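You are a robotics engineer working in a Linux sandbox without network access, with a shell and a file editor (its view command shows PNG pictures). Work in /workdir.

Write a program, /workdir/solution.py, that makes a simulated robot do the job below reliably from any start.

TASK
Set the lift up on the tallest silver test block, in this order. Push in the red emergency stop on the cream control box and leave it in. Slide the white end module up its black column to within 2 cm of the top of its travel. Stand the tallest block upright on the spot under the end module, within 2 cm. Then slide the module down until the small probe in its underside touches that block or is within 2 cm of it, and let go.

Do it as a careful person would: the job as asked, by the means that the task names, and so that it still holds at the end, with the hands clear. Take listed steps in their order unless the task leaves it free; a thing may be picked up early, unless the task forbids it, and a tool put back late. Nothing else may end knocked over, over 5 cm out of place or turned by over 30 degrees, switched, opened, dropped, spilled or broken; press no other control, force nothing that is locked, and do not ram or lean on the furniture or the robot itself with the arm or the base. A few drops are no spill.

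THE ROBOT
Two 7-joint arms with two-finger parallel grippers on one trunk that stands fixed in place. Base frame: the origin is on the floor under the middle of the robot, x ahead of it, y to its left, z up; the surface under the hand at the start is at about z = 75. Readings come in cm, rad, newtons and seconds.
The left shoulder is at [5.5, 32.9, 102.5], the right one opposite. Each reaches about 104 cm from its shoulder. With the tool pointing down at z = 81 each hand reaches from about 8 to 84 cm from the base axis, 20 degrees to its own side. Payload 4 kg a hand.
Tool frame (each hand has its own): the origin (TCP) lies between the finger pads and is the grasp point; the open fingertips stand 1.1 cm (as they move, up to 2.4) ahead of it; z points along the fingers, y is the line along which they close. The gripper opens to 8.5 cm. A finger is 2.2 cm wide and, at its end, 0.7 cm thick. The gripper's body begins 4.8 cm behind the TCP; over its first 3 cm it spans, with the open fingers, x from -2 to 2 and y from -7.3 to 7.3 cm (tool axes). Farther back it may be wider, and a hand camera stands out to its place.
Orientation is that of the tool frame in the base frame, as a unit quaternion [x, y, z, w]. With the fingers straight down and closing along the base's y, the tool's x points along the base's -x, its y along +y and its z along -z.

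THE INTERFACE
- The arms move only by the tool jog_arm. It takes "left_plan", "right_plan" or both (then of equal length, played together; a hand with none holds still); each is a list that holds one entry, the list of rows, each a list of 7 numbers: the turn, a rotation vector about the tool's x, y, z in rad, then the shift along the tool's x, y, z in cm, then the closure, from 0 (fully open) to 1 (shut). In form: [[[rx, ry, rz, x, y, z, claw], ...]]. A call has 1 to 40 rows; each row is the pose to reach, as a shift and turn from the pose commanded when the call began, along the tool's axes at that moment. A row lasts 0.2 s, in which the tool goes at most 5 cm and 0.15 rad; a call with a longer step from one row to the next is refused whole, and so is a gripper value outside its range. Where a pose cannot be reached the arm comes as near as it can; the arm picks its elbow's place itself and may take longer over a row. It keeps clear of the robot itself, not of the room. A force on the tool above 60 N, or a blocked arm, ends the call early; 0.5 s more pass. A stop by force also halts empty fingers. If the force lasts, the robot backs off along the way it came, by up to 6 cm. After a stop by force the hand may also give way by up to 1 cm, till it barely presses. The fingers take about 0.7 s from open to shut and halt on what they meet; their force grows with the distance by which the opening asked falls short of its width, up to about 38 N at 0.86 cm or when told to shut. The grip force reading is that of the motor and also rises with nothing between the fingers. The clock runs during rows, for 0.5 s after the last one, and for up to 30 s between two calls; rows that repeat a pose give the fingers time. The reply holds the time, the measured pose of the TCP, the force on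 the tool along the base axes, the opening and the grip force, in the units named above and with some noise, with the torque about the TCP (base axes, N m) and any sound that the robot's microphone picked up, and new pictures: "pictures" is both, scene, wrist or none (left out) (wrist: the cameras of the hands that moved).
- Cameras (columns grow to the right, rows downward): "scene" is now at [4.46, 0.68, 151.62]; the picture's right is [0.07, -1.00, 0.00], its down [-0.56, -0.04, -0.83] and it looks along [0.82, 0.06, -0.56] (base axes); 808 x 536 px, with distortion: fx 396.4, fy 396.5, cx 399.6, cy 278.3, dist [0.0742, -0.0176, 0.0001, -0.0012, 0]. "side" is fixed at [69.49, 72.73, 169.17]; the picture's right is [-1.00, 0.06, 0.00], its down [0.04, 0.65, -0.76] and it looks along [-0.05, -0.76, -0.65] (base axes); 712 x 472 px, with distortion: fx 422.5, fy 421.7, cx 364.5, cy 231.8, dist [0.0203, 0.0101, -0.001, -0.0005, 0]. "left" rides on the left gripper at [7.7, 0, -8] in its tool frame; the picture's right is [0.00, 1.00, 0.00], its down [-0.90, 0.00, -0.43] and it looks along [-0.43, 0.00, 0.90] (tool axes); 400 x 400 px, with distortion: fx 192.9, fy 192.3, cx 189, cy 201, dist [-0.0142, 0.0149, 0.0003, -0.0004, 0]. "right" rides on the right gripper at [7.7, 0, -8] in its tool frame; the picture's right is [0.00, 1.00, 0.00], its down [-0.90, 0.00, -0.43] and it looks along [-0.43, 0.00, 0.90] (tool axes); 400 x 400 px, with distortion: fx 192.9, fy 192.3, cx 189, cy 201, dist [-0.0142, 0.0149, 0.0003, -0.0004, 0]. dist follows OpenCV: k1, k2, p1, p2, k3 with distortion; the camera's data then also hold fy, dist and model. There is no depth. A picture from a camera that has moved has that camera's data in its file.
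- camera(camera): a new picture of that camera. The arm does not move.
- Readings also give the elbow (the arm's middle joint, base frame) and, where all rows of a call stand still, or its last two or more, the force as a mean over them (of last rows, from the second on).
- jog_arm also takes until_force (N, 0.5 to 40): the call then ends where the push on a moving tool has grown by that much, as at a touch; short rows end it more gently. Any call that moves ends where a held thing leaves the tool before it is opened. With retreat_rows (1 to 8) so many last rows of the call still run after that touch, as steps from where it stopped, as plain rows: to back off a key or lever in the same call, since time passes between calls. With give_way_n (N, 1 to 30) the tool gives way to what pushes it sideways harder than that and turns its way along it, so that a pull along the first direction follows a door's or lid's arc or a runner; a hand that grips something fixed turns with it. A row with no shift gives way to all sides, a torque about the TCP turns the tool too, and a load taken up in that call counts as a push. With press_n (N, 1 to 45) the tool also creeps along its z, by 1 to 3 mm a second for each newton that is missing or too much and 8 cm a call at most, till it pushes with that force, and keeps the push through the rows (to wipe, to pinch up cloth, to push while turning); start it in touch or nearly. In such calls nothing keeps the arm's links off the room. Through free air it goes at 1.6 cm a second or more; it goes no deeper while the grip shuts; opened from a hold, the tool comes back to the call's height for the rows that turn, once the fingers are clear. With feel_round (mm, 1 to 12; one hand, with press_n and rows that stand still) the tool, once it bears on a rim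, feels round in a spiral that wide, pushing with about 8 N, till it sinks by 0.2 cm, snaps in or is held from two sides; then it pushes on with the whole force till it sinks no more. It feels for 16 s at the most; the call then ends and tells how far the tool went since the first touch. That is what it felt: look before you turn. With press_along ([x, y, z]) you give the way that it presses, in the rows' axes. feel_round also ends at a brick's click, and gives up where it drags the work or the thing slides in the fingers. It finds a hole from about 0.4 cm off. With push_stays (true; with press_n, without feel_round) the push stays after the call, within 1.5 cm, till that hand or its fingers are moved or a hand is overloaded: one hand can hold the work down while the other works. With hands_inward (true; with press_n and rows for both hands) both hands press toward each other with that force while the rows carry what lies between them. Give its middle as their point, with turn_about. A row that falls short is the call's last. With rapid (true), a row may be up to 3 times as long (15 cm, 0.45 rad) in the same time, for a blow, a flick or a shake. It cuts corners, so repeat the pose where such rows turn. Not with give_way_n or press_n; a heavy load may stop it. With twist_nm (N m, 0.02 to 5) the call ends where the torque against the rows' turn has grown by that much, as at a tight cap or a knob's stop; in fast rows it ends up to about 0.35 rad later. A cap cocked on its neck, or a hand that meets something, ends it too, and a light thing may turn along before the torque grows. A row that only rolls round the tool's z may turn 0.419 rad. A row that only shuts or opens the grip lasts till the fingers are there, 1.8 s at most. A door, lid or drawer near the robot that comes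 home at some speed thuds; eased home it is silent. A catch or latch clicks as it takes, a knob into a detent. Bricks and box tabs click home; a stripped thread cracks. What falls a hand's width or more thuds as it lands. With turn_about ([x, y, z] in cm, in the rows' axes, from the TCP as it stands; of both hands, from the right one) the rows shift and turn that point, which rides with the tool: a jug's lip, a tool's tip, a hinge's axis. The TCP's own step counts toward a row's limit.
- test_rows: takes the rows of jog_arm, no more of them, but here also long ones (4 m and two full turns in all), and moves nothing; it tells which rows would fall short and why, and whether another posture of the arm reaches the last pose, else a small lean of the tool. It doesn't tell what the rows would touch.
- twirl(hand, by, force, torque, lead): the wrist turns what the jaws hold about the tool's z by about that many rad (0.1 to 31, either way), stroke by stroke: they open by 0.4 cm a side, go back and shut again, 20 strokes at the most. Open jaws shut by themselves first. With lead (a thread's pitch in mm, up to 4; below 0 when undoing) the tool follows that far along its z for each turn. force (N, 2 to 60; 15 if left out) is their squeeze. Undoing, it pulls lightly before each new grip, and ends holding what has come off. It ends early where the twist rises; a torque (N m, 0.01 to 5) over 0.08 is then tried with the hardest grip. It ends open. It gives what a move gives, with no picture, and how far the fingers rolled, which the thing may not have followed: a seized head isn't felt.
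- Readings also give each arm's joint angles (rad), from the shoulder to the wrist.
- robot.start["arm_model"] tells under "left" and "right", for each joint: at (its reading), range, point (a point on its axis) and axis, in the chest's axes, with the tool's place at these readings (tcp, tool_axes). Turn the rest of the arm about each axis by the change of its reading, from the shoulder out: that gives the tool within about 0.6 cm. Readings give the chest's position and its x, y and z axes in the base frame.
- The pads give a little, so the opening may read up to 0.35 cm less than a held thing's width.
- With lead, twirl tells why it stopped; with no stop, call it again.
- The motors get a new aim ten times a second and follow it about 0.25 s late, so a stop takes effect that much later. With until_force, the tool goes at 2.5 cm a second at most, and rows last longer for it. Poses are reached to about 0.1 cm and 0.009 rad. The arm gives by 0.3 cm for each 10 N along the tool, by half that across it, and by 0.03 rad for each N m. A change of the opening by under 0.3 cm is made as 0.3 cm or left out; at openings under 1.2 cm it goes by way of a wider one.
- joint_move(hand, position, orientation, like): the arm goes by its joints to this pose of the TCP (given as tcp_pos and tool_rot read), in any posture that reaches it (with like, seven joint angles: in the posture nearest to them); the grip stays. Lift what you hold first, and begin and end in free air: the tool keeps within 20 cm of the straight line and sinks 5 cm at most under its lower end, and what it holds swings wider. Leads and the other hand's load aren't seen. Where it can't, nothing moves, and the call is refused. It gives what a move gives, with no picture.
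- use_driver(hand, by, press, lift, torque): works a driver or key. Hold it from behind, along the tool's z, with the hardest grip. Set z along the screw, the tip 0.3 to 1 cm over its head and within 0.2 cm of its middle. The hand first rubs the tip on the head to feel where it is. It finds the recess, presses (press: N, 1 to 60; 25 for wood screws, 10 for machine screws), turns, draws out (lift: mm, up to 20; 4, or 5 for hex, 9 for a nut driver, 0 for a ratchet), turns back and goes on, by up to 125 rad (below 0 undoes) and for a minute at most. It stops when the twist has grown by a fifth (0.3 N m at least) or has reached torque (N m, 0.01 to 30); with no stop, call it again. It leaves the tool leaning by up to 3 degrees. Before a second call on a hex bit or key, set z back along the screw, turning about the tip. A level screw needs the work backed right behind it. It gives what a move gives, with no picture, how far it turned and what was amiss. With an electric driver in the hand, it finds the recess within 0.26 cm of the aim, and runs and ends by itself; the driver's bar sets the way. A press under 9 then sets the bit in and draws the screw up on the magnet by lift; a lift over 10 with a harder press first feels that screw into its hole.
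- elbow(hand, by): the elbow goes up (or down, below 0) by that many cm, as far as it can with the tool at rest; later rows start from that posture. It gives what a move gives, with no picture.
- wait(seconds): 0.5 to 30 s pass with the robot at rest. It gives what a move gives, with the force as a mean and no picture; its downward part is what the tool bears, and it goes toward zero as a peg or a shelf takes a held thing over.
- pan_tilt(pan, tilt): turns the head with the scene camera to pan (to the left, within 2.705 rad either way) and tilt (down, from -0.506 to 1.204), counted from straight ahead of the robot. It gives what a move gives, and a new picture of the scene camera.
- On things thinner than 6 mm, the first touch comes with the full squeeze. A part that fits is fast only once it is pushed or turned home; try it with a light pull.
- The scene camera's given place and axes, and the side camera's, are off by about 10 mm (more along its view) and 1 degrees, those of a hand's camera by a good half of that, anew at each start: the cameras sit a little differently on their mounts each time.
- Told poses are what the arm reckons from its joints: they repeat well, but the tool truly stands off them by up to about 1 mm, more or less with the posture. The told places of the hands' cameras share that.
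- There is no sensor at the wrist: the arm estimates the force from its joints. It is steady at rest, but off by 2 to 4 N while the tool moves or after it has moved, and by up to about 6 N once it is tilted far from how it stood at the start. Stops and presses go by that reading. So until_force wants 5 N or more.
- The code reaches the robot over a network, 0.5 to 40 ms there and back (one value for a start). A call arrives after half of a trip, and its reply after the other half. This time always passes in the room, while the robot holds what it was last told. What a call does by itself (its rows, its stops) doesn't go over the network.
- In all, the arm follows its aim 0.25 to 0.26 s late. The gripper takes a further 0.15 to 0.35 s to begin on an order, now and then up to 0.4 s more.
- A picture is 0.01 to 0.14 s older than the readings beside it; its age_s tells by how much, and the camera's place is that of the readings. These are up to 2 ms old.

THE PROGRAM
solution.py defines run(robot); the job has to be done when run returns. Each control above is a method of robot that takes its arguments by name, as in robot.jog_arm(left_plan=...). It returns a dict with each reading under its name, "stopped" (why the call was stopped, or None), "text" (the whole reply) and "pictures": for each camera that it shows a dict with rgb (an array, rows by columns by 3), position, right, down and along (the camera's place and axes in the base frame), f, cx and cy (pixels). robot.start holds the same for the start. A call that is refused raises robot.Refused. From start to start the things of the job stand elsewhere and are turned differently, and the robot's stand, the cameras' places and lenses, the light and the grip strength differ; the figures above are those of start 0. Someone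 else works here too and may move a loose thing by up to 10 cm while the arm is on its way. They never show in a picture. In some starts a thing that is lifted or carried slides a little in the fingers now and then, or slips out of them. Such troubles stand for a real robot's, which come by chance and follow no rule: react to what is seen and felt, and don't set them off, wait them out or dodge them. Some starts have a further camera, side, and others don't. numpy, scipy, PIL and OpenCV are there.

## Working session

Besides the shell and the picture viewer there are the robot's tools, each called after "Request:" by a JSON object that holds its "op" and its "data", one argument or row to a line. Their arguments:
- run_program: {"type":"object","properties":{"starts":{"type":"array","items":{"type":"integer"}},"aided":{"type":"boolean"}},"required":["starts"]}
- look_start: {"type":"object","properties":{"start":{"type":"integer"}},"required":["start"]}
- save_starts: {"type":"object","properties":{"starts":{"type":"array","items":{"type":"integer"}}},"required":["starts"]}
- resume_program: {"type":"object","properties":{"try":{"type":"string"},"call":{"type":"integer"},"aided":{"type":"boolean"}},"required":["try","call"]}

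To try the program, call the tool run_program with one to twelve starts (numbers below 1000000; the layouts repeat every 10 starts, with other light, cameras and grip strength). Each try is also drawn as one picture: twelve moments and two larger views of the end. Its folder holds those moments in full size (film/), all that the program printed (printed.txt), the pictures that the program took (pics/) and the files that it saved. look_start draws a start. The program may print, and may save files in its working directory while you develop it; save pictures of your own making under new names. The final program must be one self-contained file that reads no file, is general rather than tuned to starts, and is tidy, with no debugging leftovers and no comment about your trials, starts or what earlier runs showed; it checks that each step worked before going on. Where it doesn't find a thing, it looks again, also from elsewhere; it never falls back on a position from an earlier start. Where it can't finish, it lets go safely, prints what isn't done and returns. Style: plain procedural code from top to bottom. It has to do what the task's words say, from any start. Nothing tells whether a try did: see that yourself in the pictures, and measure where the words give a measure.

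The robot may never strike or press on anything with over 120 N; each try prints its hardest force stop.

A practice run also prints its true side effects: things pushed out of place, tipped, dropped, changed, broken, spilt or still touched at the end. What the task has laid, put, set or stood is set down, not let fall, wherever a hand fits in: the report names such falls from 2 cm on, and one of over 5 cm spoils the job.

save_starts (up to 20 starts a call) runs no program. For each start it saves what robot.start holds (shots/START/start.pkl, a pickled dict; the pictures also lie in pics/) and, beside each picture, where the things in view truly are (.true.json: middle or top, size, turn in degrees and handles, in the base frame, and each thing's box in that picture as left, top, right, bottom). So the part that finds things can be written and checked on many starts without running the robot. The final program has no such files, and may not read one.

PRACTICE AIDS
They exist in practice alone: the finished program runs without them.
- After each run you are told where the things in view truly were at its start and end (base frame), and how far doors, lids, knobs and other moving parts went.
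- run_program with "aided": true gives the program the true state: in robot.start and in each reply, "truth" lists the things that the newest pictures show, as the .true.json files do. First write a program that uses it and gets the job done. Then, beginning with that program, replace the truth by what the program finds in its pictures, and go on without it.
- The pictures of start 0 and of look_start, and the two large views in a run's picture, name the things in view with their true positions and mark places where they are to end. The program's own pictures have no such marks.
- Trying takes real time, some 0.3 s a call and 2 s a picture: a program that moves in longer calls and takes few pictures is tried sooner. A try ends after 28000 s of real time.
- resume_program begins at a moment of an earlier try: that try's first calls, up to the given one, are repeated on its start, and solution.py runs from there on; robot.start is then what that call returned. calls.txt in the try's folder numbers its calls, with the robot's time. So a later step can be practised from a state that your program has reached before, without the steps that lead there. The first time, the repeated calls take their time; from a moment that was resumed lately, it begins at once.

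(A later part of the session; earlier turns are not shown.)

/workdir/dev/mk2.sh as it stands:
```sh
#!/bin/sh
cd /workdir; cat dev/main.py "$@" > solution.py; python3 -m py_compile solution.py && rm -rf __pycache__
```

```bash
cd /workdir; cut -c1-190 runs/017_start25/dbg.txt | sed -n '34,400p' | grep -v "^fit_block\|^square_tops\|held fit"
```

```text
    jog( right [2.97, -0.33, -0.01] None {step=1.50}) -> True | t69.0 [87.68, -5.68, 96.86] F[0.3, -1.6, 0.7] w8.53 q[1.1, 1.65, 1.56, 1.3, -0.32, -0.12, -1.33]  
    jog( right [6.93, -0.69, -0.0] None {step=0.50 until_force=12}) -> True | t72.4 [94.59, -6.47, 96.86] F[0.7, -1.1, -0.7] w8.53 q[0.92, 1.67, 1.63, 1.0, -0.36, 0.01, -1.33]  
    jog( right [0.0, 0.0, 0.0] {claw=1.00}) -> True | t74.9 [94.58, -6.21, 96.84] F[1.1, 0.6, 0.1] w7.24 q[0.92, 1.67, 1.63, 1.01, -0.36, -0.0, -1.33]  
take_module( right {tip=[94.94, -6.36, 83.78] az=-0.09 score=1.68} 1.55 ) -> {tip=[94.91, -6.4, 83.76] az=-0.09 score=1.51}
    jog( right [0.0, 0.0, 3.0] {step=0.60}) -> True | t76.4 [94.55, -6.18, 99.23] F[2.2, 6.5, -5.6] w7.24 q[0.92, 1.6, 1.57, 1.02, -0.32, -0.02, -1.28]  
    jog( right [0.0, 0.0, 2.39] {step=0.60}) -> True | t77.8 [94.56, -6.18, 101.55] F[2.6, 8.4, -7.1] w7.24 q[0.92, 1.54, 1.54, 1.03, -0.29, -0.02, -1.25]  
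    jog( right [0.0, 0.0, 2.32] {step=0.60}) -> True | t79.1 [94.54, -6.21, 103.88] F[6.1, 4.2, -6.3] w7.24 q[0.92, 1.49, 1.5, 1.02, -0.26, -0.02, -1.21]  
    jog( right [0.0, 0.0, 2.33] {step=0.60}) -> True | t80.4 [94.56, -6.19, 106.23] F[5.3, 5.0, -5.5] w7.24 q[0.91, 1.44, 1.47, 1.02, -0.23, -0.01, -1.18]  
    jog( right [0.0, 0.0, 2.35] {step=0.60}) -> True | t81.8 [94.55, -6.2, 108.66] F[-0.1, 2.3, -5.8] w7.24 q[0.91, 1.38, 1.44, 1.01, -0.21, 0.0, -1.15]  
    jog( right [0.0, 0.0, 2.43] {step=0.60}) -> True | t83.3 [94.58, -6.2, 111.08] F[2.1, 6.1, -6.2] w7.24 q[0.9, 1.33, 1.41, 0.99, -0.18, 0.02, -1.11]  
    jog( right [0.0, 0.0, 2.42] {step=0.60}) -> True | t84.9 [94.63, -6.23, 113.46] F[5.4, 3.4, -5.4] w7.24 q[0.89, 1.28, 1.38, 0.96, -0.16, 0.04, -1.08]  
    jog( right [0.0, 0.0, 2.38] {step=0.60}) -> True | t86.2 [94.65, -6.21, 115.86] F[3.0, 8.6, -5.5] w7.24 q[0.88, 1.23, 1.35, 0.93, -0.13, 0.07, -1.04]  
    jog( right [0.0, 0.0, 2.4] {step=0.60}) -> True | t87.8 [94.65, -6.21, 118.16] F[6.7, 4.0, -5.1] w7.24 q[0.86, 1.19, 1.32, 0.9, -0.12, 0.11, -1.01]  
    jog( right [0.0, 0.0, 2.3] {step=0.60}) -> True | t89.1 [94.66, -6.21, 120.54] F[3.6, 2.1, -6.9] w7.24 q[0.84, 1.15, 1.29, 0.86, -0.1, 0.14, -0.98]  
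    jog( right [0.0, 0.0, 2.38] {step=0.60}) -> True | t90.5 [94.72, -6.22, 122.88] F[5.0, 6.3, -7.5] w7.24 q[0.82, 1.12, 1.25, 0.81, -0.09, 0.19, -0.94]  
    jog( right [0.0, 0.0, 2.34] {step=0.60}) -> True | t91.8 [94.81, -6.24, 123.2] F[-6.1, -1.2, -10.2] w7.27 q[0.8, 1.1, 1.22, 0.77, -0.08, 0.23, -0.91]  
    jog( right [0.0, 0.0, 0.32] {step=0.60}) -> True | t93.1 [94.9, -6.39, 123.44] F[-4.2, 0.6, -11.4] w6.95 q[0.8, 1.09, 1.21, 0.77, -0.08, 0.23, -0.9]  
    jog( right [0.0, 0.0, 0.0] {claw=0.00}) -> True | t95.2 [94.93, -6.42, 123.45] F[2.0, -2.4, 0.3] w8.53 q[0.8, 1.09, 1.2, 0.77, -0.08, 0.22, -0.89]  
    jog( right [-9.95, 0.95, 0.0] {step=2.00}) -> True | t97.6 [84.64, -5.49, 126.25] F[-0.5, -1.3, 0.9] w8.53 q[1.12, 0.98, 1.37, 1.21, -0.05, 0.07, -0.9]  
    jog( right [-8.96, 0.85, 0.0] {step=2.00}) -> True | t99.2 [75.68, -4.6, 126.17] F[0.5, -2.1, -0.6] w8.53 q[1.38, 0.95, 1.52, 1.49, -0.06, 0.0, -0.89]  
fit_module(<view> {tip=[94.91, -6.4, 109.84] az=-0.09 score=1.51} [0.20 0.20 0.40] 6 ) -> {tip=[94.89, -6.45, 109.74] az=-0.09 score=1.56}
travel_left(<view> {tip=[94.89, -6.45, 109.74] az=-0.09 score=1.56} ) -> 0.00
raise_module( ) -> {tip=[94.89, -6.45, 109.74] az=-0.09 score=1.56}
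    swing( right [45.0, -52.0, 114.0] R(az15,p55) ) -> True | t106.5 [45.06, -52.0, 113.99] F[0.4, -0.6, -1.6] w8.53 q[-0.65, 0.02, 0.18, 1.71, -0.59, 1.17, 1.26]  
    swing( left [51.87, 23.18, 102.9] R(az-21,p43) ) -> True | t113.1 [51.84, 23.2, 102.89] F[-1.7, 0.4, -0.2] w8.53 q[0.02, 0.02, -0.04, 2.26, -1.32, 0.23, 1.52]  
    jog( left [-5.83, -14.9, 0.01] None ) -> True | t121.8 [46.06, 8.25, 102.93] F[-2.3, -0.8, 1.7] w8.53 q[0.3, 0.04, -0.42, 2.24, 1.31, 0.27, -1.53]  
    swing( left [42.9, 52.34, 102.9] R(az17,p43) ) -> True | t131.7 [42.9, 52.34, 102.93] F[-0.9, -1.4, -0.2] w8.53 q[-0.59, -0.1, 0.11, 2.38, -1.28, 0.31, 1.56]  
    jog( left [4.57, -15.33, -0.03] None ) -> True | t133.8 [47.44, 36.98, 102.85] F[-3.0, -0.1, 0.5] w8.53 q[-1.34, -0.28, -1.15, 2.35, -0.92, 0.14, 0.67]  
locate_tallest( [94.89, -6.45, 109.74] None ) -> {top=[64.18, 8.5, 85.79] yaw=0.18 score=1.87}
    swing( left [45.0, 52.0, 114.0] R(az-15,p55) ) -> True | t137.8 [44.95, 52.03, 114.03] F[-2.0, -1.3, -1.6] w8.53 q[-0.98, 0.03, -0.16, 1.71, -0.58, 1.16, 1.26]  
    swing( right [61.85, 7.96, 97.99] R(az39,p30) 0.40 ) -> True | t144.0 [61.88, 8.02, 97.92] F[2.1, 0.0, -0.9] w8.53 q[0.87, 0.59, 0.38, 1.9, 0.53, -0.44, -0.6]  
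take_block( right {top=[71.18, 15.5, 85.79] yaw=0.68 score=1.87} ) -> [{top=[64.03, 8.44, 86.22] yaw=0.18 score=1.86} False]
    swing( right [52.23, 6.25, 98.42] R(az11,p30) 0.40 ) -> True | t150.5 [52.24, 6.28, 98.44] F[2.3, -0.9, 0.0] w8.53 q[1.33, 0.54, 0.4, 1.99, -1.35, -0.55, 0.66]  
    jog( right [5.34, 1.17, -12.48] R(az9,p30) ) -> True | t152.3 [57.54, 7.44, 85.85] F[1.3, -1.0, 0.4] w8.53 q[1.17, 0.87, 0.31, 1.89, -1.03, -0.62, 0.25]  
    jog( right [0.37, -0.11, -0.22] R(az10,p30) ) -> True | t153.2 [57.93, 7.37, 85.63] F[1.3, -2.5, -0.9] w8.53 q[1.15, 0.87, 0.3, 1.9, -0.98, -0.62, 0.22]  
    jog( right [6.38, 1.08, -3.75] None {step=1.00 until_force=12}) -> True | t156.8 [64.34, 8.38, 81.87] F[1.2, -1.0, -0.9] w8.53 q[1.04, 1.0, 0.3, 1.72, -0.91, -0.56, 0.21]  
    jog( right [0.0, 0.0, 0.0] {claw=1.00}) -> True | t158.8 [64.3, 8.41, 81.98] F[1.5, -0.9, -0.5] w3.64 q[1.04, 1.0, 0.3, 1.72, -0.92, -0.56, 0.21]  
take_block( right {top=[64.03, 8.44, 86.22] yaw=0.18 score=1.86} ) -> [{top=[64.31, 8.45, 85.68] yaw=0.17 score=1.97} True]
held_top( right ) -> [64.2, 8.32, 85.87]
    jog( right [0.0, 0.0, 1.6] {step=0.50}) -> True | t160.3 [64.35, 8.42, 83.55] F[0.4, -0.6, -4.0] w3.64 q[1.05, 0.97, 0.32, 1.72, -0.94, -0.54, 0.24]  
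    jog( right [10.23, -4.92, 0.0] R(az12,p30) {step=1.50}) -> True | t162.6 [74.58, 3.45, 83.49] F[0.4, -0.1, -3.4] w3.64 q[0.77, 1.0, 0.24, 1.58, -0.61, -0.46, 0.16]  
held_top( right ) -> [74.42, 3.33, 87.42]
    jog( right [10.23, -4.89, 0.0] R(az14,p30) {step=1.50}) -> True | t164.8 [84.86, -1.39, 83.53] F[0.9, -1.1, -2.9] w3.64 q[0.51, 1.08, 0.13, 1.32, -0.37, -0.3, 0.15]  
held_top( right ) -> [84.74, -1.53, 87.48]
    jog( right [10.14, -4.91, 0.0] R(az17,p30) {step=1.50}) -> True | t167.2 [94.92, -6.28, 83.51] F[1.0, -1.4, -4.2] w3.64 q[0.29, 1.24, -0.01, 0.91, -0.18, -0.05, 0.2]  
held_top( right ) -> [94.78, -6.4, 87.5]
    jog( right [-0.0, -0.0, -1.92] {step=0.20 until_force=10}) -> True | t169.9 [95.03, -6.28, 81.91] F[0.9, -0.2, 0.2] w3.64 q[0.28, 1.27, -0.02, 0.9, -0.18, -0.08, 0.2]  
    jog( right [0.0, 0.0, 0.0] {claw=0.00}) -> True | t172.4 [95.05, -6.26, 81.93] F[0.2, -0.8, -0.8] w8.53 q[0.28, 1.27, -0.02, 0.9, -0.18, -0.08, 0.2]  
    jog( right [-6.64, -1.98, 4.0] {step=2.00}) -> True | t173.8 [88.31, -8.34, 85.62] F[1.0, -1.1, -1.9] w8.53 q[0.25, 1.06, -0.08, 1.28, -0.14, -0.25, 0.2]  
carry_block( right {top=[64.31, 8.45, 85.68] yaw=0.17 score=1.97} [94.89, -6.45, 109.74] ) -> {top=[94.78, -6.4, 85.68] yaw=0.29 score=1.97}
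    jog( right [-5.75, -1.72, 13.0] ) -> True | t175.6 [82.52, -10.0, 98.65] F[-0.8, -0.6, -0.6] w8.53 q[0.26, 0.74, -0.05, 1.49, -0.17, -0.14, 0.19]  
place_block( {tip=[94.89, -6.45, 109.74] az=-0.09 score=1.56} ) -> {top=[94.78, -6.39, 85.86] yaw=0.28 score=1.89}
    swing( right [84.63, -5.5, 122.84] R(az-5,p0) 1.30 ) -> True | t180.8 [84.67, -5.44, 122.86] F[-0.2, -1.2, -0.1] w8.53 q[1.13, 1.04, 1.4, 1.26, -0.26, 0.01, -0.76]  
fit_module(<view> {tip=[94.89, -6.45, 109.74] az=-0.09 score=1.56} [0.60 0.60 0.40] 6 ) -> {tip=[94.91, -6.44, 109.79] az=-0.10 score=1.56}
    jog( right [2.97, -0.29, 0.03] None {step=1.50}) -> True | t181.9 [87.61, -5.74, 122.84] F[0.1, -0.7, -0.4] w8.53 q[1.05, 1.07, 1.37, 1.15, -0.27, 0.05, -0.77]  
    jog( right [7.0, -0.67, 0.05] None {step=0.50 until_force=12}) -> True | t185.5 [94.69, -6.44, 122.88] F[-0.5, -1.3, -2.0] w8.53 q[0.83, 1.14, 1.34, 0.81, -0.3, 0.19, -0.8]  
    jog( right [0.0, 0.0, 0.0] {claw=1.00}) -> True | t187.3 [94.65, -6.22, 122.83] F[0.2, 1.3, 0.1] w7.24 q[0.84, 1.14, 1.34, 0.81, -0.3, 0.18, -0.8]  
take_module( right {tip=[94.89, -6.45, 109.74] az=-0.09 score=1.56} 1.30 ) -> {tip=[94.91, -6.44, 109.79] az=-0.10 score=1.56}
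    jog( right [-0.0, -0.0, -23.43] {step=0.80 until_force=35}) -> True | t197.2 [94.56, -6.19, 100.15] F[-0.9, 1.9, 5.6] w7.24 q[0.92, 1.6, 1.59, 1.02, -0.56, -0.03, -1.06]  
    jog( right [-0.0, -0.0, -0.75] {step=0.30 until_force=35}) -> True | t198.3 [94.57, -6.2, 99.57] F[-0.6, 1.2, 6.1] w7.24 q[0.92, 1.62, 1.6, 1.02, -0.56, -0.02, -1.07]  
    jog( right [0.0, 0.0, 0.0] {claw=0.00}) -> True | t199.9 [94.58, -6.22, 99.52] F[-0.2, -1.0, -0.4] w8.53 q[0.92, 1.62, 1.59, 1.02, -0.56, -0.03, -1.07]  
    jog( right [-9.96, 0.92, 0.0] {step=2.00}) -> True | t201.5 [84.67, -5.46, 98.74] F[0.4, -2.2, -0.5] w8.53 q[1.16, 1.56, 1.47, 1.42, -0.51, -0.2, -1.03]  
    jog( right [-8.96, 0.83, 0.0] {step=2.00}) -> True | t203.1 [75.72, -4.74, 98.73] F[0.9, -1.3, 0.4] w8.53 q[1.37, 1.52, 1.43, 1.7, -0.51, -0.28, -1.02]  
fit_module(<view> {tip=[94.91, -6.44, 86.97] az=-0.10 score=1.56} [0.20 0.20 0.40] 6 ) -> {tip=[94.97, -6.41, 86.9] az=-0.09 score=1.72}
lower_module( {tip=[94.89, -6.45, 109.74] az=-0.09 score=1.56} {top=[94.78, -6.39, 85.86] yaw=0.28 score=1.89} ) -> {tip=[94.97, -6.41, 86.9] az=-0.09 score=1.72}
    swing( right [72.88, -4.36, 97.86] R(az-5,p10) 1.30 ) -> True | t204.6 [72.88, -4.24, 97.79] F[1.8, -1.3, -0.2] w8.53 q[1.4, 1.3, 1.3, 1.76, -0.35, -0.23, -0.95]  
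stands_under( {tip=[94.97, -6.41, 86.9] az=-0.09 score=1.72} {top=[94.78, -6.39, 85.86] yaw=0.28 score=1.89} ) -> True
    swing( right [45.0, -52.0, 114.0] R(az15,p55) ) -> True | t211.8 [44.96, -51.98, 114.0] F[0.3, -1.0, -0.9] w8.53 q[-0.71, 0.02, 0.12, 1.71, -0.59, 1.17, 1.26]  
fit_module(<view> {tip=[98.68, -7.77, 85.5] az=-0.05 score=2.25} [2 0.70 1.50] 4 ) -> {tip=[97.05, -7.84, 86.38] az=-0.10 score=2.03}
fit_module(<view> {tip=[98.7, -7.17, 85.5] az=-0.04 score=1.76} [2 0.70 1.50] 4 ) -> {tip=[97.05, -7.84, 86.38] az=-0.10 score=2.03}
fit_module(<view> {tip=[89.85, -15.69, 108.0] az=-0.15 score=1.23} [2 0.70 1.50] 4 ) -> {tip=[95.55, -16.42, 105.28] az=0.19 score=1.03}
scan_module(<view> ) -> {tip=[97.05, -7.84, 86.38] az=-0.10 score=2.03}
    swing( right [77.85, -5.81, 104.48] R(az-6,p0) 1.30 ) -> True | t220.5 [77.87, -5.75, 104.44] F[0.9, -1.6, -0.6] w8.53 q[1.29, 1.28, 1.3, 1.65, -0.74, -0.34, -0.52]  
fit_module(<view> {tip=[97.05, -7.84, 86.38] az=-0.10 score=2.03} [2.50 2 2] 14 ) -> {tip=[94.98, -6.35, 87.05] az=-0.10 score=1.78}
locate_module( ) -> {tip=[94.98, -6.35, 87.05] az=-0.10 score=1.78}
    swing( right [84.73, -5.35, 100.15] R(az-6,p0) 1.55 ) -> True | t223.8 [84.79, -5.32, 100.13] F[1.6, -0.6, 0.7] w8.53 q[1.17, 1.57, 1.54, 1.41, -0.19, -0.15, -1.37]  
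fit_module(<view> {tip=[94.98, -6.35, 87.05] az=-0.10 score=1.78} [0.60 0.60 0.40] 6 ) -> {tip=[94.88, -6.42, 87.01] az=-0.09 score=1.63}
    jog( right [2.82, -0.41, -0.02] None {step=1.50}) -> True | t224.9 [87.66, -5.76, 100.11] F[0.2, -1.0, -1.3] w8.53 q[1.1, 1.57, 1.54, 1.32, -0.2, -0.12, -1.36]  
    jog( right [6.92, -0.63, -0.0] None {step=0.50 until_force=12}) -> True | t228.3 [94.51, -6.37, 100.15] F[0.3, -1.2, -1.0] w8.53 q[0.92, 1.59, 1.58, 1.02, -0.23, -0.01, -1.36]  
    jog( right [0.0, 0.0, 0.0] {claw=1.00}) -> True | t229.9 [94.5, -6.17, 100.12] F[4.7, 0.5, 1.0] w7.24 q[0.92, 1.59, 1.57, 1.02, -0.23, -0.01, -1.36]  
take_module( right {tip=[94.98, -6.35, 87.05] az=-0.10 score=1.78} 1.55 ) -> {tip=[94.88, -6.42, 87.01] az=-0.09 score=1.63}
    jog( right [0.0, 0.0, 3.0] {step=0.60}) -> True | t231.5 [94.53, -6.18, 102.88] F[1.4, 1.4, -4.6] w7.24 q[0.92, 1.52, 1.52, 1.02, -0.2, -0.01, -1.31]  
    jog( right [0.0, 0.0, 2.76] {step=0.60}) -> True | t233.0 [94.53, -6.19, 105.56] F[1.0, 2.3, -7.1] w7.24 q[0.92, 1.45, 1.48, 1.02, -0.16, -0.0, -1.27]  
    jog( right [0.0, 0.0, 2.68] {step=0.60}) -> True | t234.6 [94.55, -6.19, 108.2] F[5.8, 3.6, -4.1] w7.24 q[0.91, 1.39, 1.45, 1.0, -0.13, 0.01, -1.23]  
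    jog( right [0.0, 0.0, 2.64] {step=0.60}) -> True | t236.1 [94.57, -6.2, 110.79] F[0.9, 0.6, -4.5] w7.24 q[0.9, 1.33, 1.41, 0.98, -0.1, 0.03, -1.19]  
    jog( right [0.0, 0.0, 2.59] {step=0.60}) -> True | t237.6 [94.6, -6.2, 113.27] F[6.4, 5.8, -5.1] w7.24 q[0.89, 1.28, 1.37, 0.96, -0.08, 0.05, -1.15]  
    jog( right [0.0, 0.0, 2.48] {step=0.60}) -> True | t239.2 [94.63, -6.2, 115.74] F[-0.4, 5.2, -8.8] w7.24 q[0.88, 1.23, 1.34, 0.93, -0.06, 0.09, -1.11]  
    jog( right [0.0, 0.0, 2.47] {step=0.60}) -> True | t240.7 [94.62, -6.22, 118.16] F[8.5, 1.8, -3.9] w7.24 q[0.86, 1.18, 1.3, 0.89, -0.04, 0.12, -1.07]  
    jog( right [0.0, 0.0, 2.42] {step=0.60}) -> True | t242.3 [94.69, -6.22, 120.56] F[1.9, 3.9, -7.5] w7.24 q[0.84, 1.14, 1.26, 0.85, -0.02, 0.16, -1.03]  
    jog( right [0.0, 0.0, 2.4] {step=0.60}) -> True | t243.8 [94.71, -6.22, 122.89] F[4.6, 2.4, -5.4] w7.24 q[0.82, 1.11, 1.23, 0.8, -0.02, 0.19, -1.0]  
    jog( right [0.0, 0.0, 2.33] {step=0.60}) -> True | t245.7 [94.67, -6.39, 123.27] F[-9.4, -3.4, -12.1] w6.95 q[0.8, 1.08, 1.17, 0.78, 0.07, 0.22, -1.01]  
    jog( right [0.0, 0.0, 0.38] {step=0.60}) -> True | t246.4 [94.71, -6.39, 123.28] F[-8.4, -1.5, -13.8] w6.95 q[0.8, 1.08, 1.17, 0.78, 0.07, 0.22, -1.0]  
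    jog( right [0.0, 0.0, 0.0] {claw=0.00}) -> True | t248.6 [94.78, -6.43, 123.32] F[0.3, -1.6, 0.7] w8.53 q[0.8, 1.08, 1.16, 0.78, 0.07, 0.21, -1.0]  
    jog( right [-9.95, 0.97, 0.0] {step=2.00}) -> True | t250.3 [84.57, -5.47, 126.3] F[0.5, -1.6, -0.2] w8.53 q[1.12, 0.97, 1.35, 1.2, 0.09, 0.08, -1.03]  
    jog( right [-8.96, 0.88, 0.0] {step=2.00}) -> True | t251.9 [75.58, -4.59, 126.3] F[2.0, -1.7, -1.4] w8.53 q[1.39, 0.94, 1.52, 1.48, 0.08, 0.02, -1.02]  
fit_module(<view> {tip=[94.88, -6.42, 109.68] az=-0.09 score=1.63} [0.20 0.20 0.40] 6 ) -> {tip=[94.85, -6.44, 109.7] az=-0.09 score=1.53}
travel_left(<view> {tip=[94.85, -6.44, 109.7] az=-0.09 score=1.53} ) -> 0.00
raise_module( ) -> {tip=[94.85, -6.44, 109.7] az=-0.09 score=1.53}
    swing( right [45.0, -52.0, 114.0] R(az15,p55) ) -> True | t261.5 [45.0, -52.04, 114.04] F[1.8, -0.5, -0.8] w8.53 q[-0.61, 0.03, 0.23, 1.71, -0.6, 1.18, 1.27]  
    swing( right [77.72, -4.21, 102.9] R(az16,p43) ) -> True | t270.1 [77.76, -4.22, 102.81] F[0.3, 0.0, -1.1] w8.53 q[0.43, 0.66, 0.01, 1.3, 0.27, 0.39, -0.35]  
    jog( right [4.36, -15.38, 0.09] None ) -> True | t272.7 [82.08, -19.55, 103.0] F[0.9, 0.1, -0.6] w8.53 q[-0.03, 0.68, -0.29, 1.29, 0.18, 0.38, 0.01]  
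    swing( right [45.0, -52.0, 114.0] R(az15,p55) ) -> True | t278.1 [44.99, -51.95, 114.02] F[1.2, -1.5, 0.2] w8.53 q[-0.8, 0.02, 0.02, 1.71, -0.58, 1.16, 1.25]  
    swing( left [42.9, 52.34, 102.9] R(az17,p43) ) -> True | t281.4 [42.9, 52.38, 102.89] F[0.4, -0.1, 0.4] w8.53 q[-0.73, -0.09, -0.02, 2.37, -1.29, 0.32, 1.57]  
    jog( left [4.57, -15.37, 0.01] None ) -> True | t283.4 [47.47, 37.04, 102.88] F[-1.5, 0.7, 1.5] w8.53 q[-1.34, -0.28, -1.15, 2.35, -0.89, 0.14, 0.64]  
locate_tallest( [94.85, -6.44, 109.7] None ) -> {top=[94.74, -6.38, 85.95] yaw=0.25 score=1.83}
    swing( left [45.0, 52.0, 114.0] R(az-15,p55) ) -> True | t287.3 [44.99, 52.06, 114.0] F[-0.3, -1.8, 0.5] w8.53 q[-1.02, 0.03, -0.2, 1.7, -0.58, 1.16, 1.25]  
    swing( right [83.12, -9.38, 98.15] R(az14,p30) 0.40 ) -> True | t294.5 [83.15, -9.38, 98.1] F[1.8, -1.7, -0.9] w8.53 q[0.53, 0.78, 0.37, 1.48, 0.66, -0.18, -0.88]  
    jog( right [5.24, 1.28, -12.15] R(az15,p30) ) -> True | t296.3 [88.36, -8.06, 85.97] F[0.6, -1.2, -0.2] w8.53 q[0.54, 1.09, 0.47, 1.3, 0.56, -0.31, -0.92]  
    jog( right [0.38, -0.05, -0.37] R(az16,p30) ) -> True | t297.2 [88.76, -8.18, 85.54] F[0.7, -1.6, -1.0] w8.53 q[0.52, 1.1, 0.45, 1.28, 0.58, -0.31, -0.92]  
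    jog( right [6.23, 1.86, -3.69] None {step=1.00 until_force=12}) -> True | t300.7 [94.95, -6.23, 81.95] F[0.4, -0.4, -3.0] w8.53 q[0.38, 1.27, 0.23, 0.91, 0.74, -0.11, -0.94]  
    jog( right [0.0, 0.0, 0.0] {claw=1.00}) -> True | t302.3 [94.94, -6.26, 81.94] F[0.0, -1.0, -2.6] w3.6 q[0.38, 1.27, 0.23, 0.91, 0.74, -0.11, -0.94]  
take_block( right {top=[94.74, -6.38, 85.95] yaw=0.25 score=1.83} ) -> [{top=[94.99, -6.32, 85.65] yaw=0.28 score=1.93} True]
held_top( right ) -> [94.87, -6.35, 85.88]
    jog( right [0.0, 0.0, 1.6] {step=0.50}) -> True | t303.8 [95.01, -6.3, 83.47] F[0.3, -1.3, -5.0] w3.6 q[0.36, 1.24, 0.18, 0.92, 0.78, -0.08, -0.93]  
    jog( right [-0.02, -0.08, 0.0] R(az17,p30) {step=1.50}) -> True | t304.5 [94.96, -6.37, 83.57] F[1.2, -1.0, -5.7] w3.6 q[0.35, 1.24, 0.14, 0.92, 0.8, -0.08, -0.92]  
held_top( right ) -> [94.86, -6.47, 87.51]
    jog( right [-0.0, -0.0, -1.93] {step=0.20 until_force=10}) -> True | t307.2 [95.0, -6.36, 81.94] F[2.0, -1.5, 0.3] w3.6 q[0.36, 1.27, 0.2, 0.91, 0.75, -0.12, -0.92]  
    jog( right [0.0, 0.0, 0.0] {claw=0.00}) -> True | t309.1 [95.0, -6.33, 81.97] F[0.3, -1.2, 0.1] w8.53 q[0.36, 1.26, 0.19, 0.91, 0.76, -0.12, -0.92]  
    jog( right [-6.64, -1.99, 4.0] {step=2.00}) -> True | t310.5 [88.3, -8.3, 85.65] F[1.3, -0.6, -2.0] w8.53 q[0.5, 1.09, 0.41, 1.3, 0.56, -0.33, -0.85]  
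carry_block( right {top=[94.99, -6.32, 85.65] yaw=0.28 score=1.93} [94.85, -6.44, 109.7] ) -> {top=[94.86, -6.47, 85.65] yaw=0.29 score=1.93}
    jog( right [-5.75, -1.72, 13.0] ) -> True | t312.4 [82.57, -10.04, 98.58] F[1.5, -0.5, -1.1] w8.53 q[0.46, 0.75, 0.3, 1.5, 0.73, -0.21, -0.87]  
place_block( {tip=[94.85, -6.44, 109.7] az=-0.09 score=1.53} ) -> {top=[95.01, -6.45, 85.66] yaw=0.29 score=1.85}
    swing( right [84.59, -5.48, 122.8] R(az-5,p0) 1.30 ) -> True | t315.9 [84.52, -5.44, 122.88] F[1.0, -1.5, 0.7] w8.53 q[1.14, 1.04, 1.39, 1.27, 0.13, 0.01, -1.15]  
fit_module(<view> {tip=[94.85, -6.44, 109.7] az=-0.09 score=1.53} [0.60 0.60 0.40] 6 ) -> {tip=[94.88, -6.46, 109.76] az=-0.09 score=1.55}
    jog( right [3.09, -0.37, -0.02] None {step=1.50}) -> True | t317.1 [87.62, -5.79, 122.76] F[1.2, -0.8, -1.2] w8.53 q[1.04, 1.05, 1.34, 1.15, 0.13, 0.04, -1.14]  
    jog( right [6.96, -0.65, 0.1] None {step=0.50 until_force=12}) -> True | t320.6 [94.62, -6.49, 122.87] F[0.6, -1.1, -1.2] w8.53 q[0.81, 1.09, 1.17, 0.82, 0.24, 0.18, -1.2]  
    jog( right [0.0, 0.0, 0.0] {claw=1.00}) -> True | t322.5 [94.6, -6.23, 122.88] F[2.4, 4.2, 1.1] w7.24 q[0.81, 1.09, 1.17, 0.82, 0.24, 0.17, -1.2]  
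take_module( right {tip=[94.85, -6.44, 109.7] az=-0.09 score=1.53} 1.30 ) -> {tip=[94.88, -6.46, 109.76] az=-0.09 score=1.55}
    jog( right [-0.0, -0.0, -23.6] {step=0.80 until_force=35}) -> True | t332.5 [94.57, -6.21, 100.13] F[-0.3, 3.7, 5.9] w7.24 q[0.92, 1.61, 1.6, 1.02, -0.1, -0.02, -1.52]  
    jog( right [-0.0, -0.0, -0.85] {step=0.30 until_force=35}) -> True | t333.7 [94.61, -6.19, 99.28] F[2.8, 7.3, 6.5] w7.24 q[0.92, 1.63, 1.61, 1.02, -0.12, -0.02, -1.53]  
    jog( right [0.0, 0.0, 0.0] {claw=0.00}) -> True | t335.3 [94.62, -6.23, 99.29] F[0.2, -2.1, -0.1] w8.53 q[0.92, 1.62, 1.61, 1.02, -0.11, -0.03, -1.53]  
    jog( right [-9.96, 0.92, 0.0] {step=2.00}) -> True | t336.8 [84.71, -5.55, 98.45] F[1.3, -2.2, 0.1] w8.53 q[1.17, 1.63, 1.57, 1.42, -0.13, -0.16, -1.5]  
    jog( right [-8.96, 0.83, 0.0] {step=2.00}) -> True | t338.4 [75.71, -4.65, 98.43] F[1.6, -1.5, 0.4] w8.53 q[1.38, 1.63, 1.55, 1.7, -0.15, -0.22, -1.48]  
fit_module(<view> {tip=[94.88, -6.46, 86.43] az=-0.09 score=1.55} [0.20 0.20 0.40] 6 ) -> {tip=[94.96, -6.41, 86.31] az=-0.09 score=1.53}
lower_module( {tip=[94.85, -6.44, 109.7] az=-0.09 score=1.53} {top=[95.01, -6.45, 85.66] yaw=0.29 score=1.85} ) -> {tip=[94.96, -6.41, 86.31] az=-0.09 score=1.53}
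    swing( right [73.1, -4.42, 97.66] R(az-5,p10) 1.30 ) -> True | t340.9 [73.13, -4.36, 97.68] F[0.5, -1.5, -0.9] w8.53 q[1.39, 1.3, 1.3, 1.76, -0.34, -0.23, -0.96]  
stands_under( {tip=[94.96, -6.41, 86.31] az=-0.09 score=1.53} {top=[95.01, -6.45, 85.66] yaw=0.29 score=1.85} ) -> True
    swing( right [45.0, -52.0, 114.0] R(az15,p55) ) -> True | t348.2 [44.98, -52.02, 114.02] F[1.1, -0.9, -0.4] w8.53 q[-0.68, 0.02, 0.15, 1.71, -0.59, 1.16, 1.26]  
```

View /workdir/runs/017_start25/film.png

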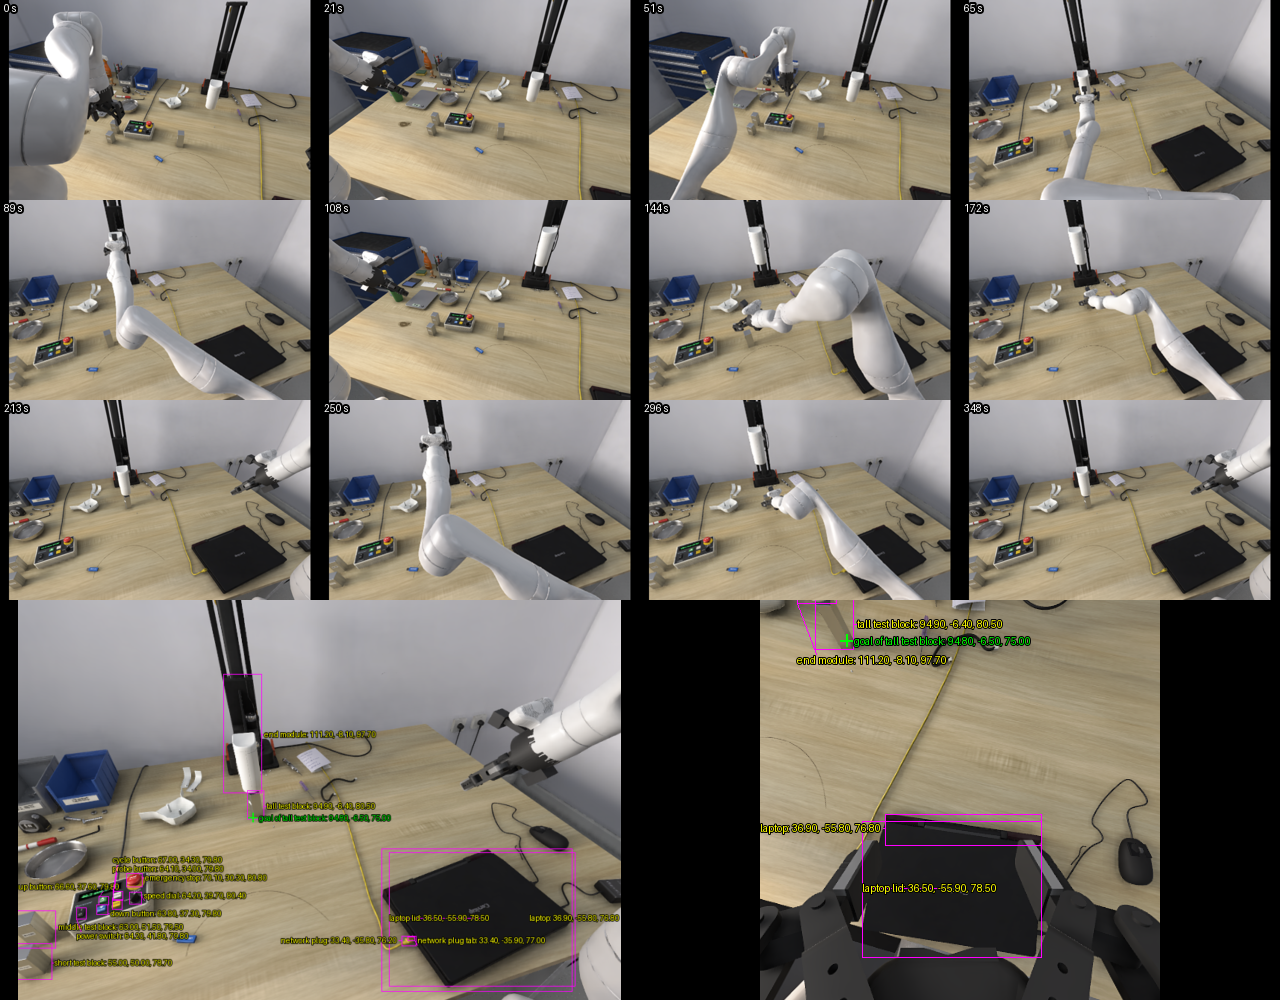

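```bash
cd /workdir; dev/mk2.sh; cmp solution.py dev/main.py && echo same; python3 -m pyflakes solution.py 2>&1 | head; grep -n "truth\|open(\|dbg\|print(" solution.py; md5sum solution.py
```

```text
same
python3.13: No module named pyflakes
832:            print(f'The {hand} hand stays where it is: {trouble}')
855:                print(f"Done: the block stands {apart(block['top'], module['tip']):.1f} cm off the spot, "
862:        print(f"Not done: {', '.join(steps[done:])}; {trouble}.")
75bb8a94af0222be8d3406fe5c358af2  solution.py
```

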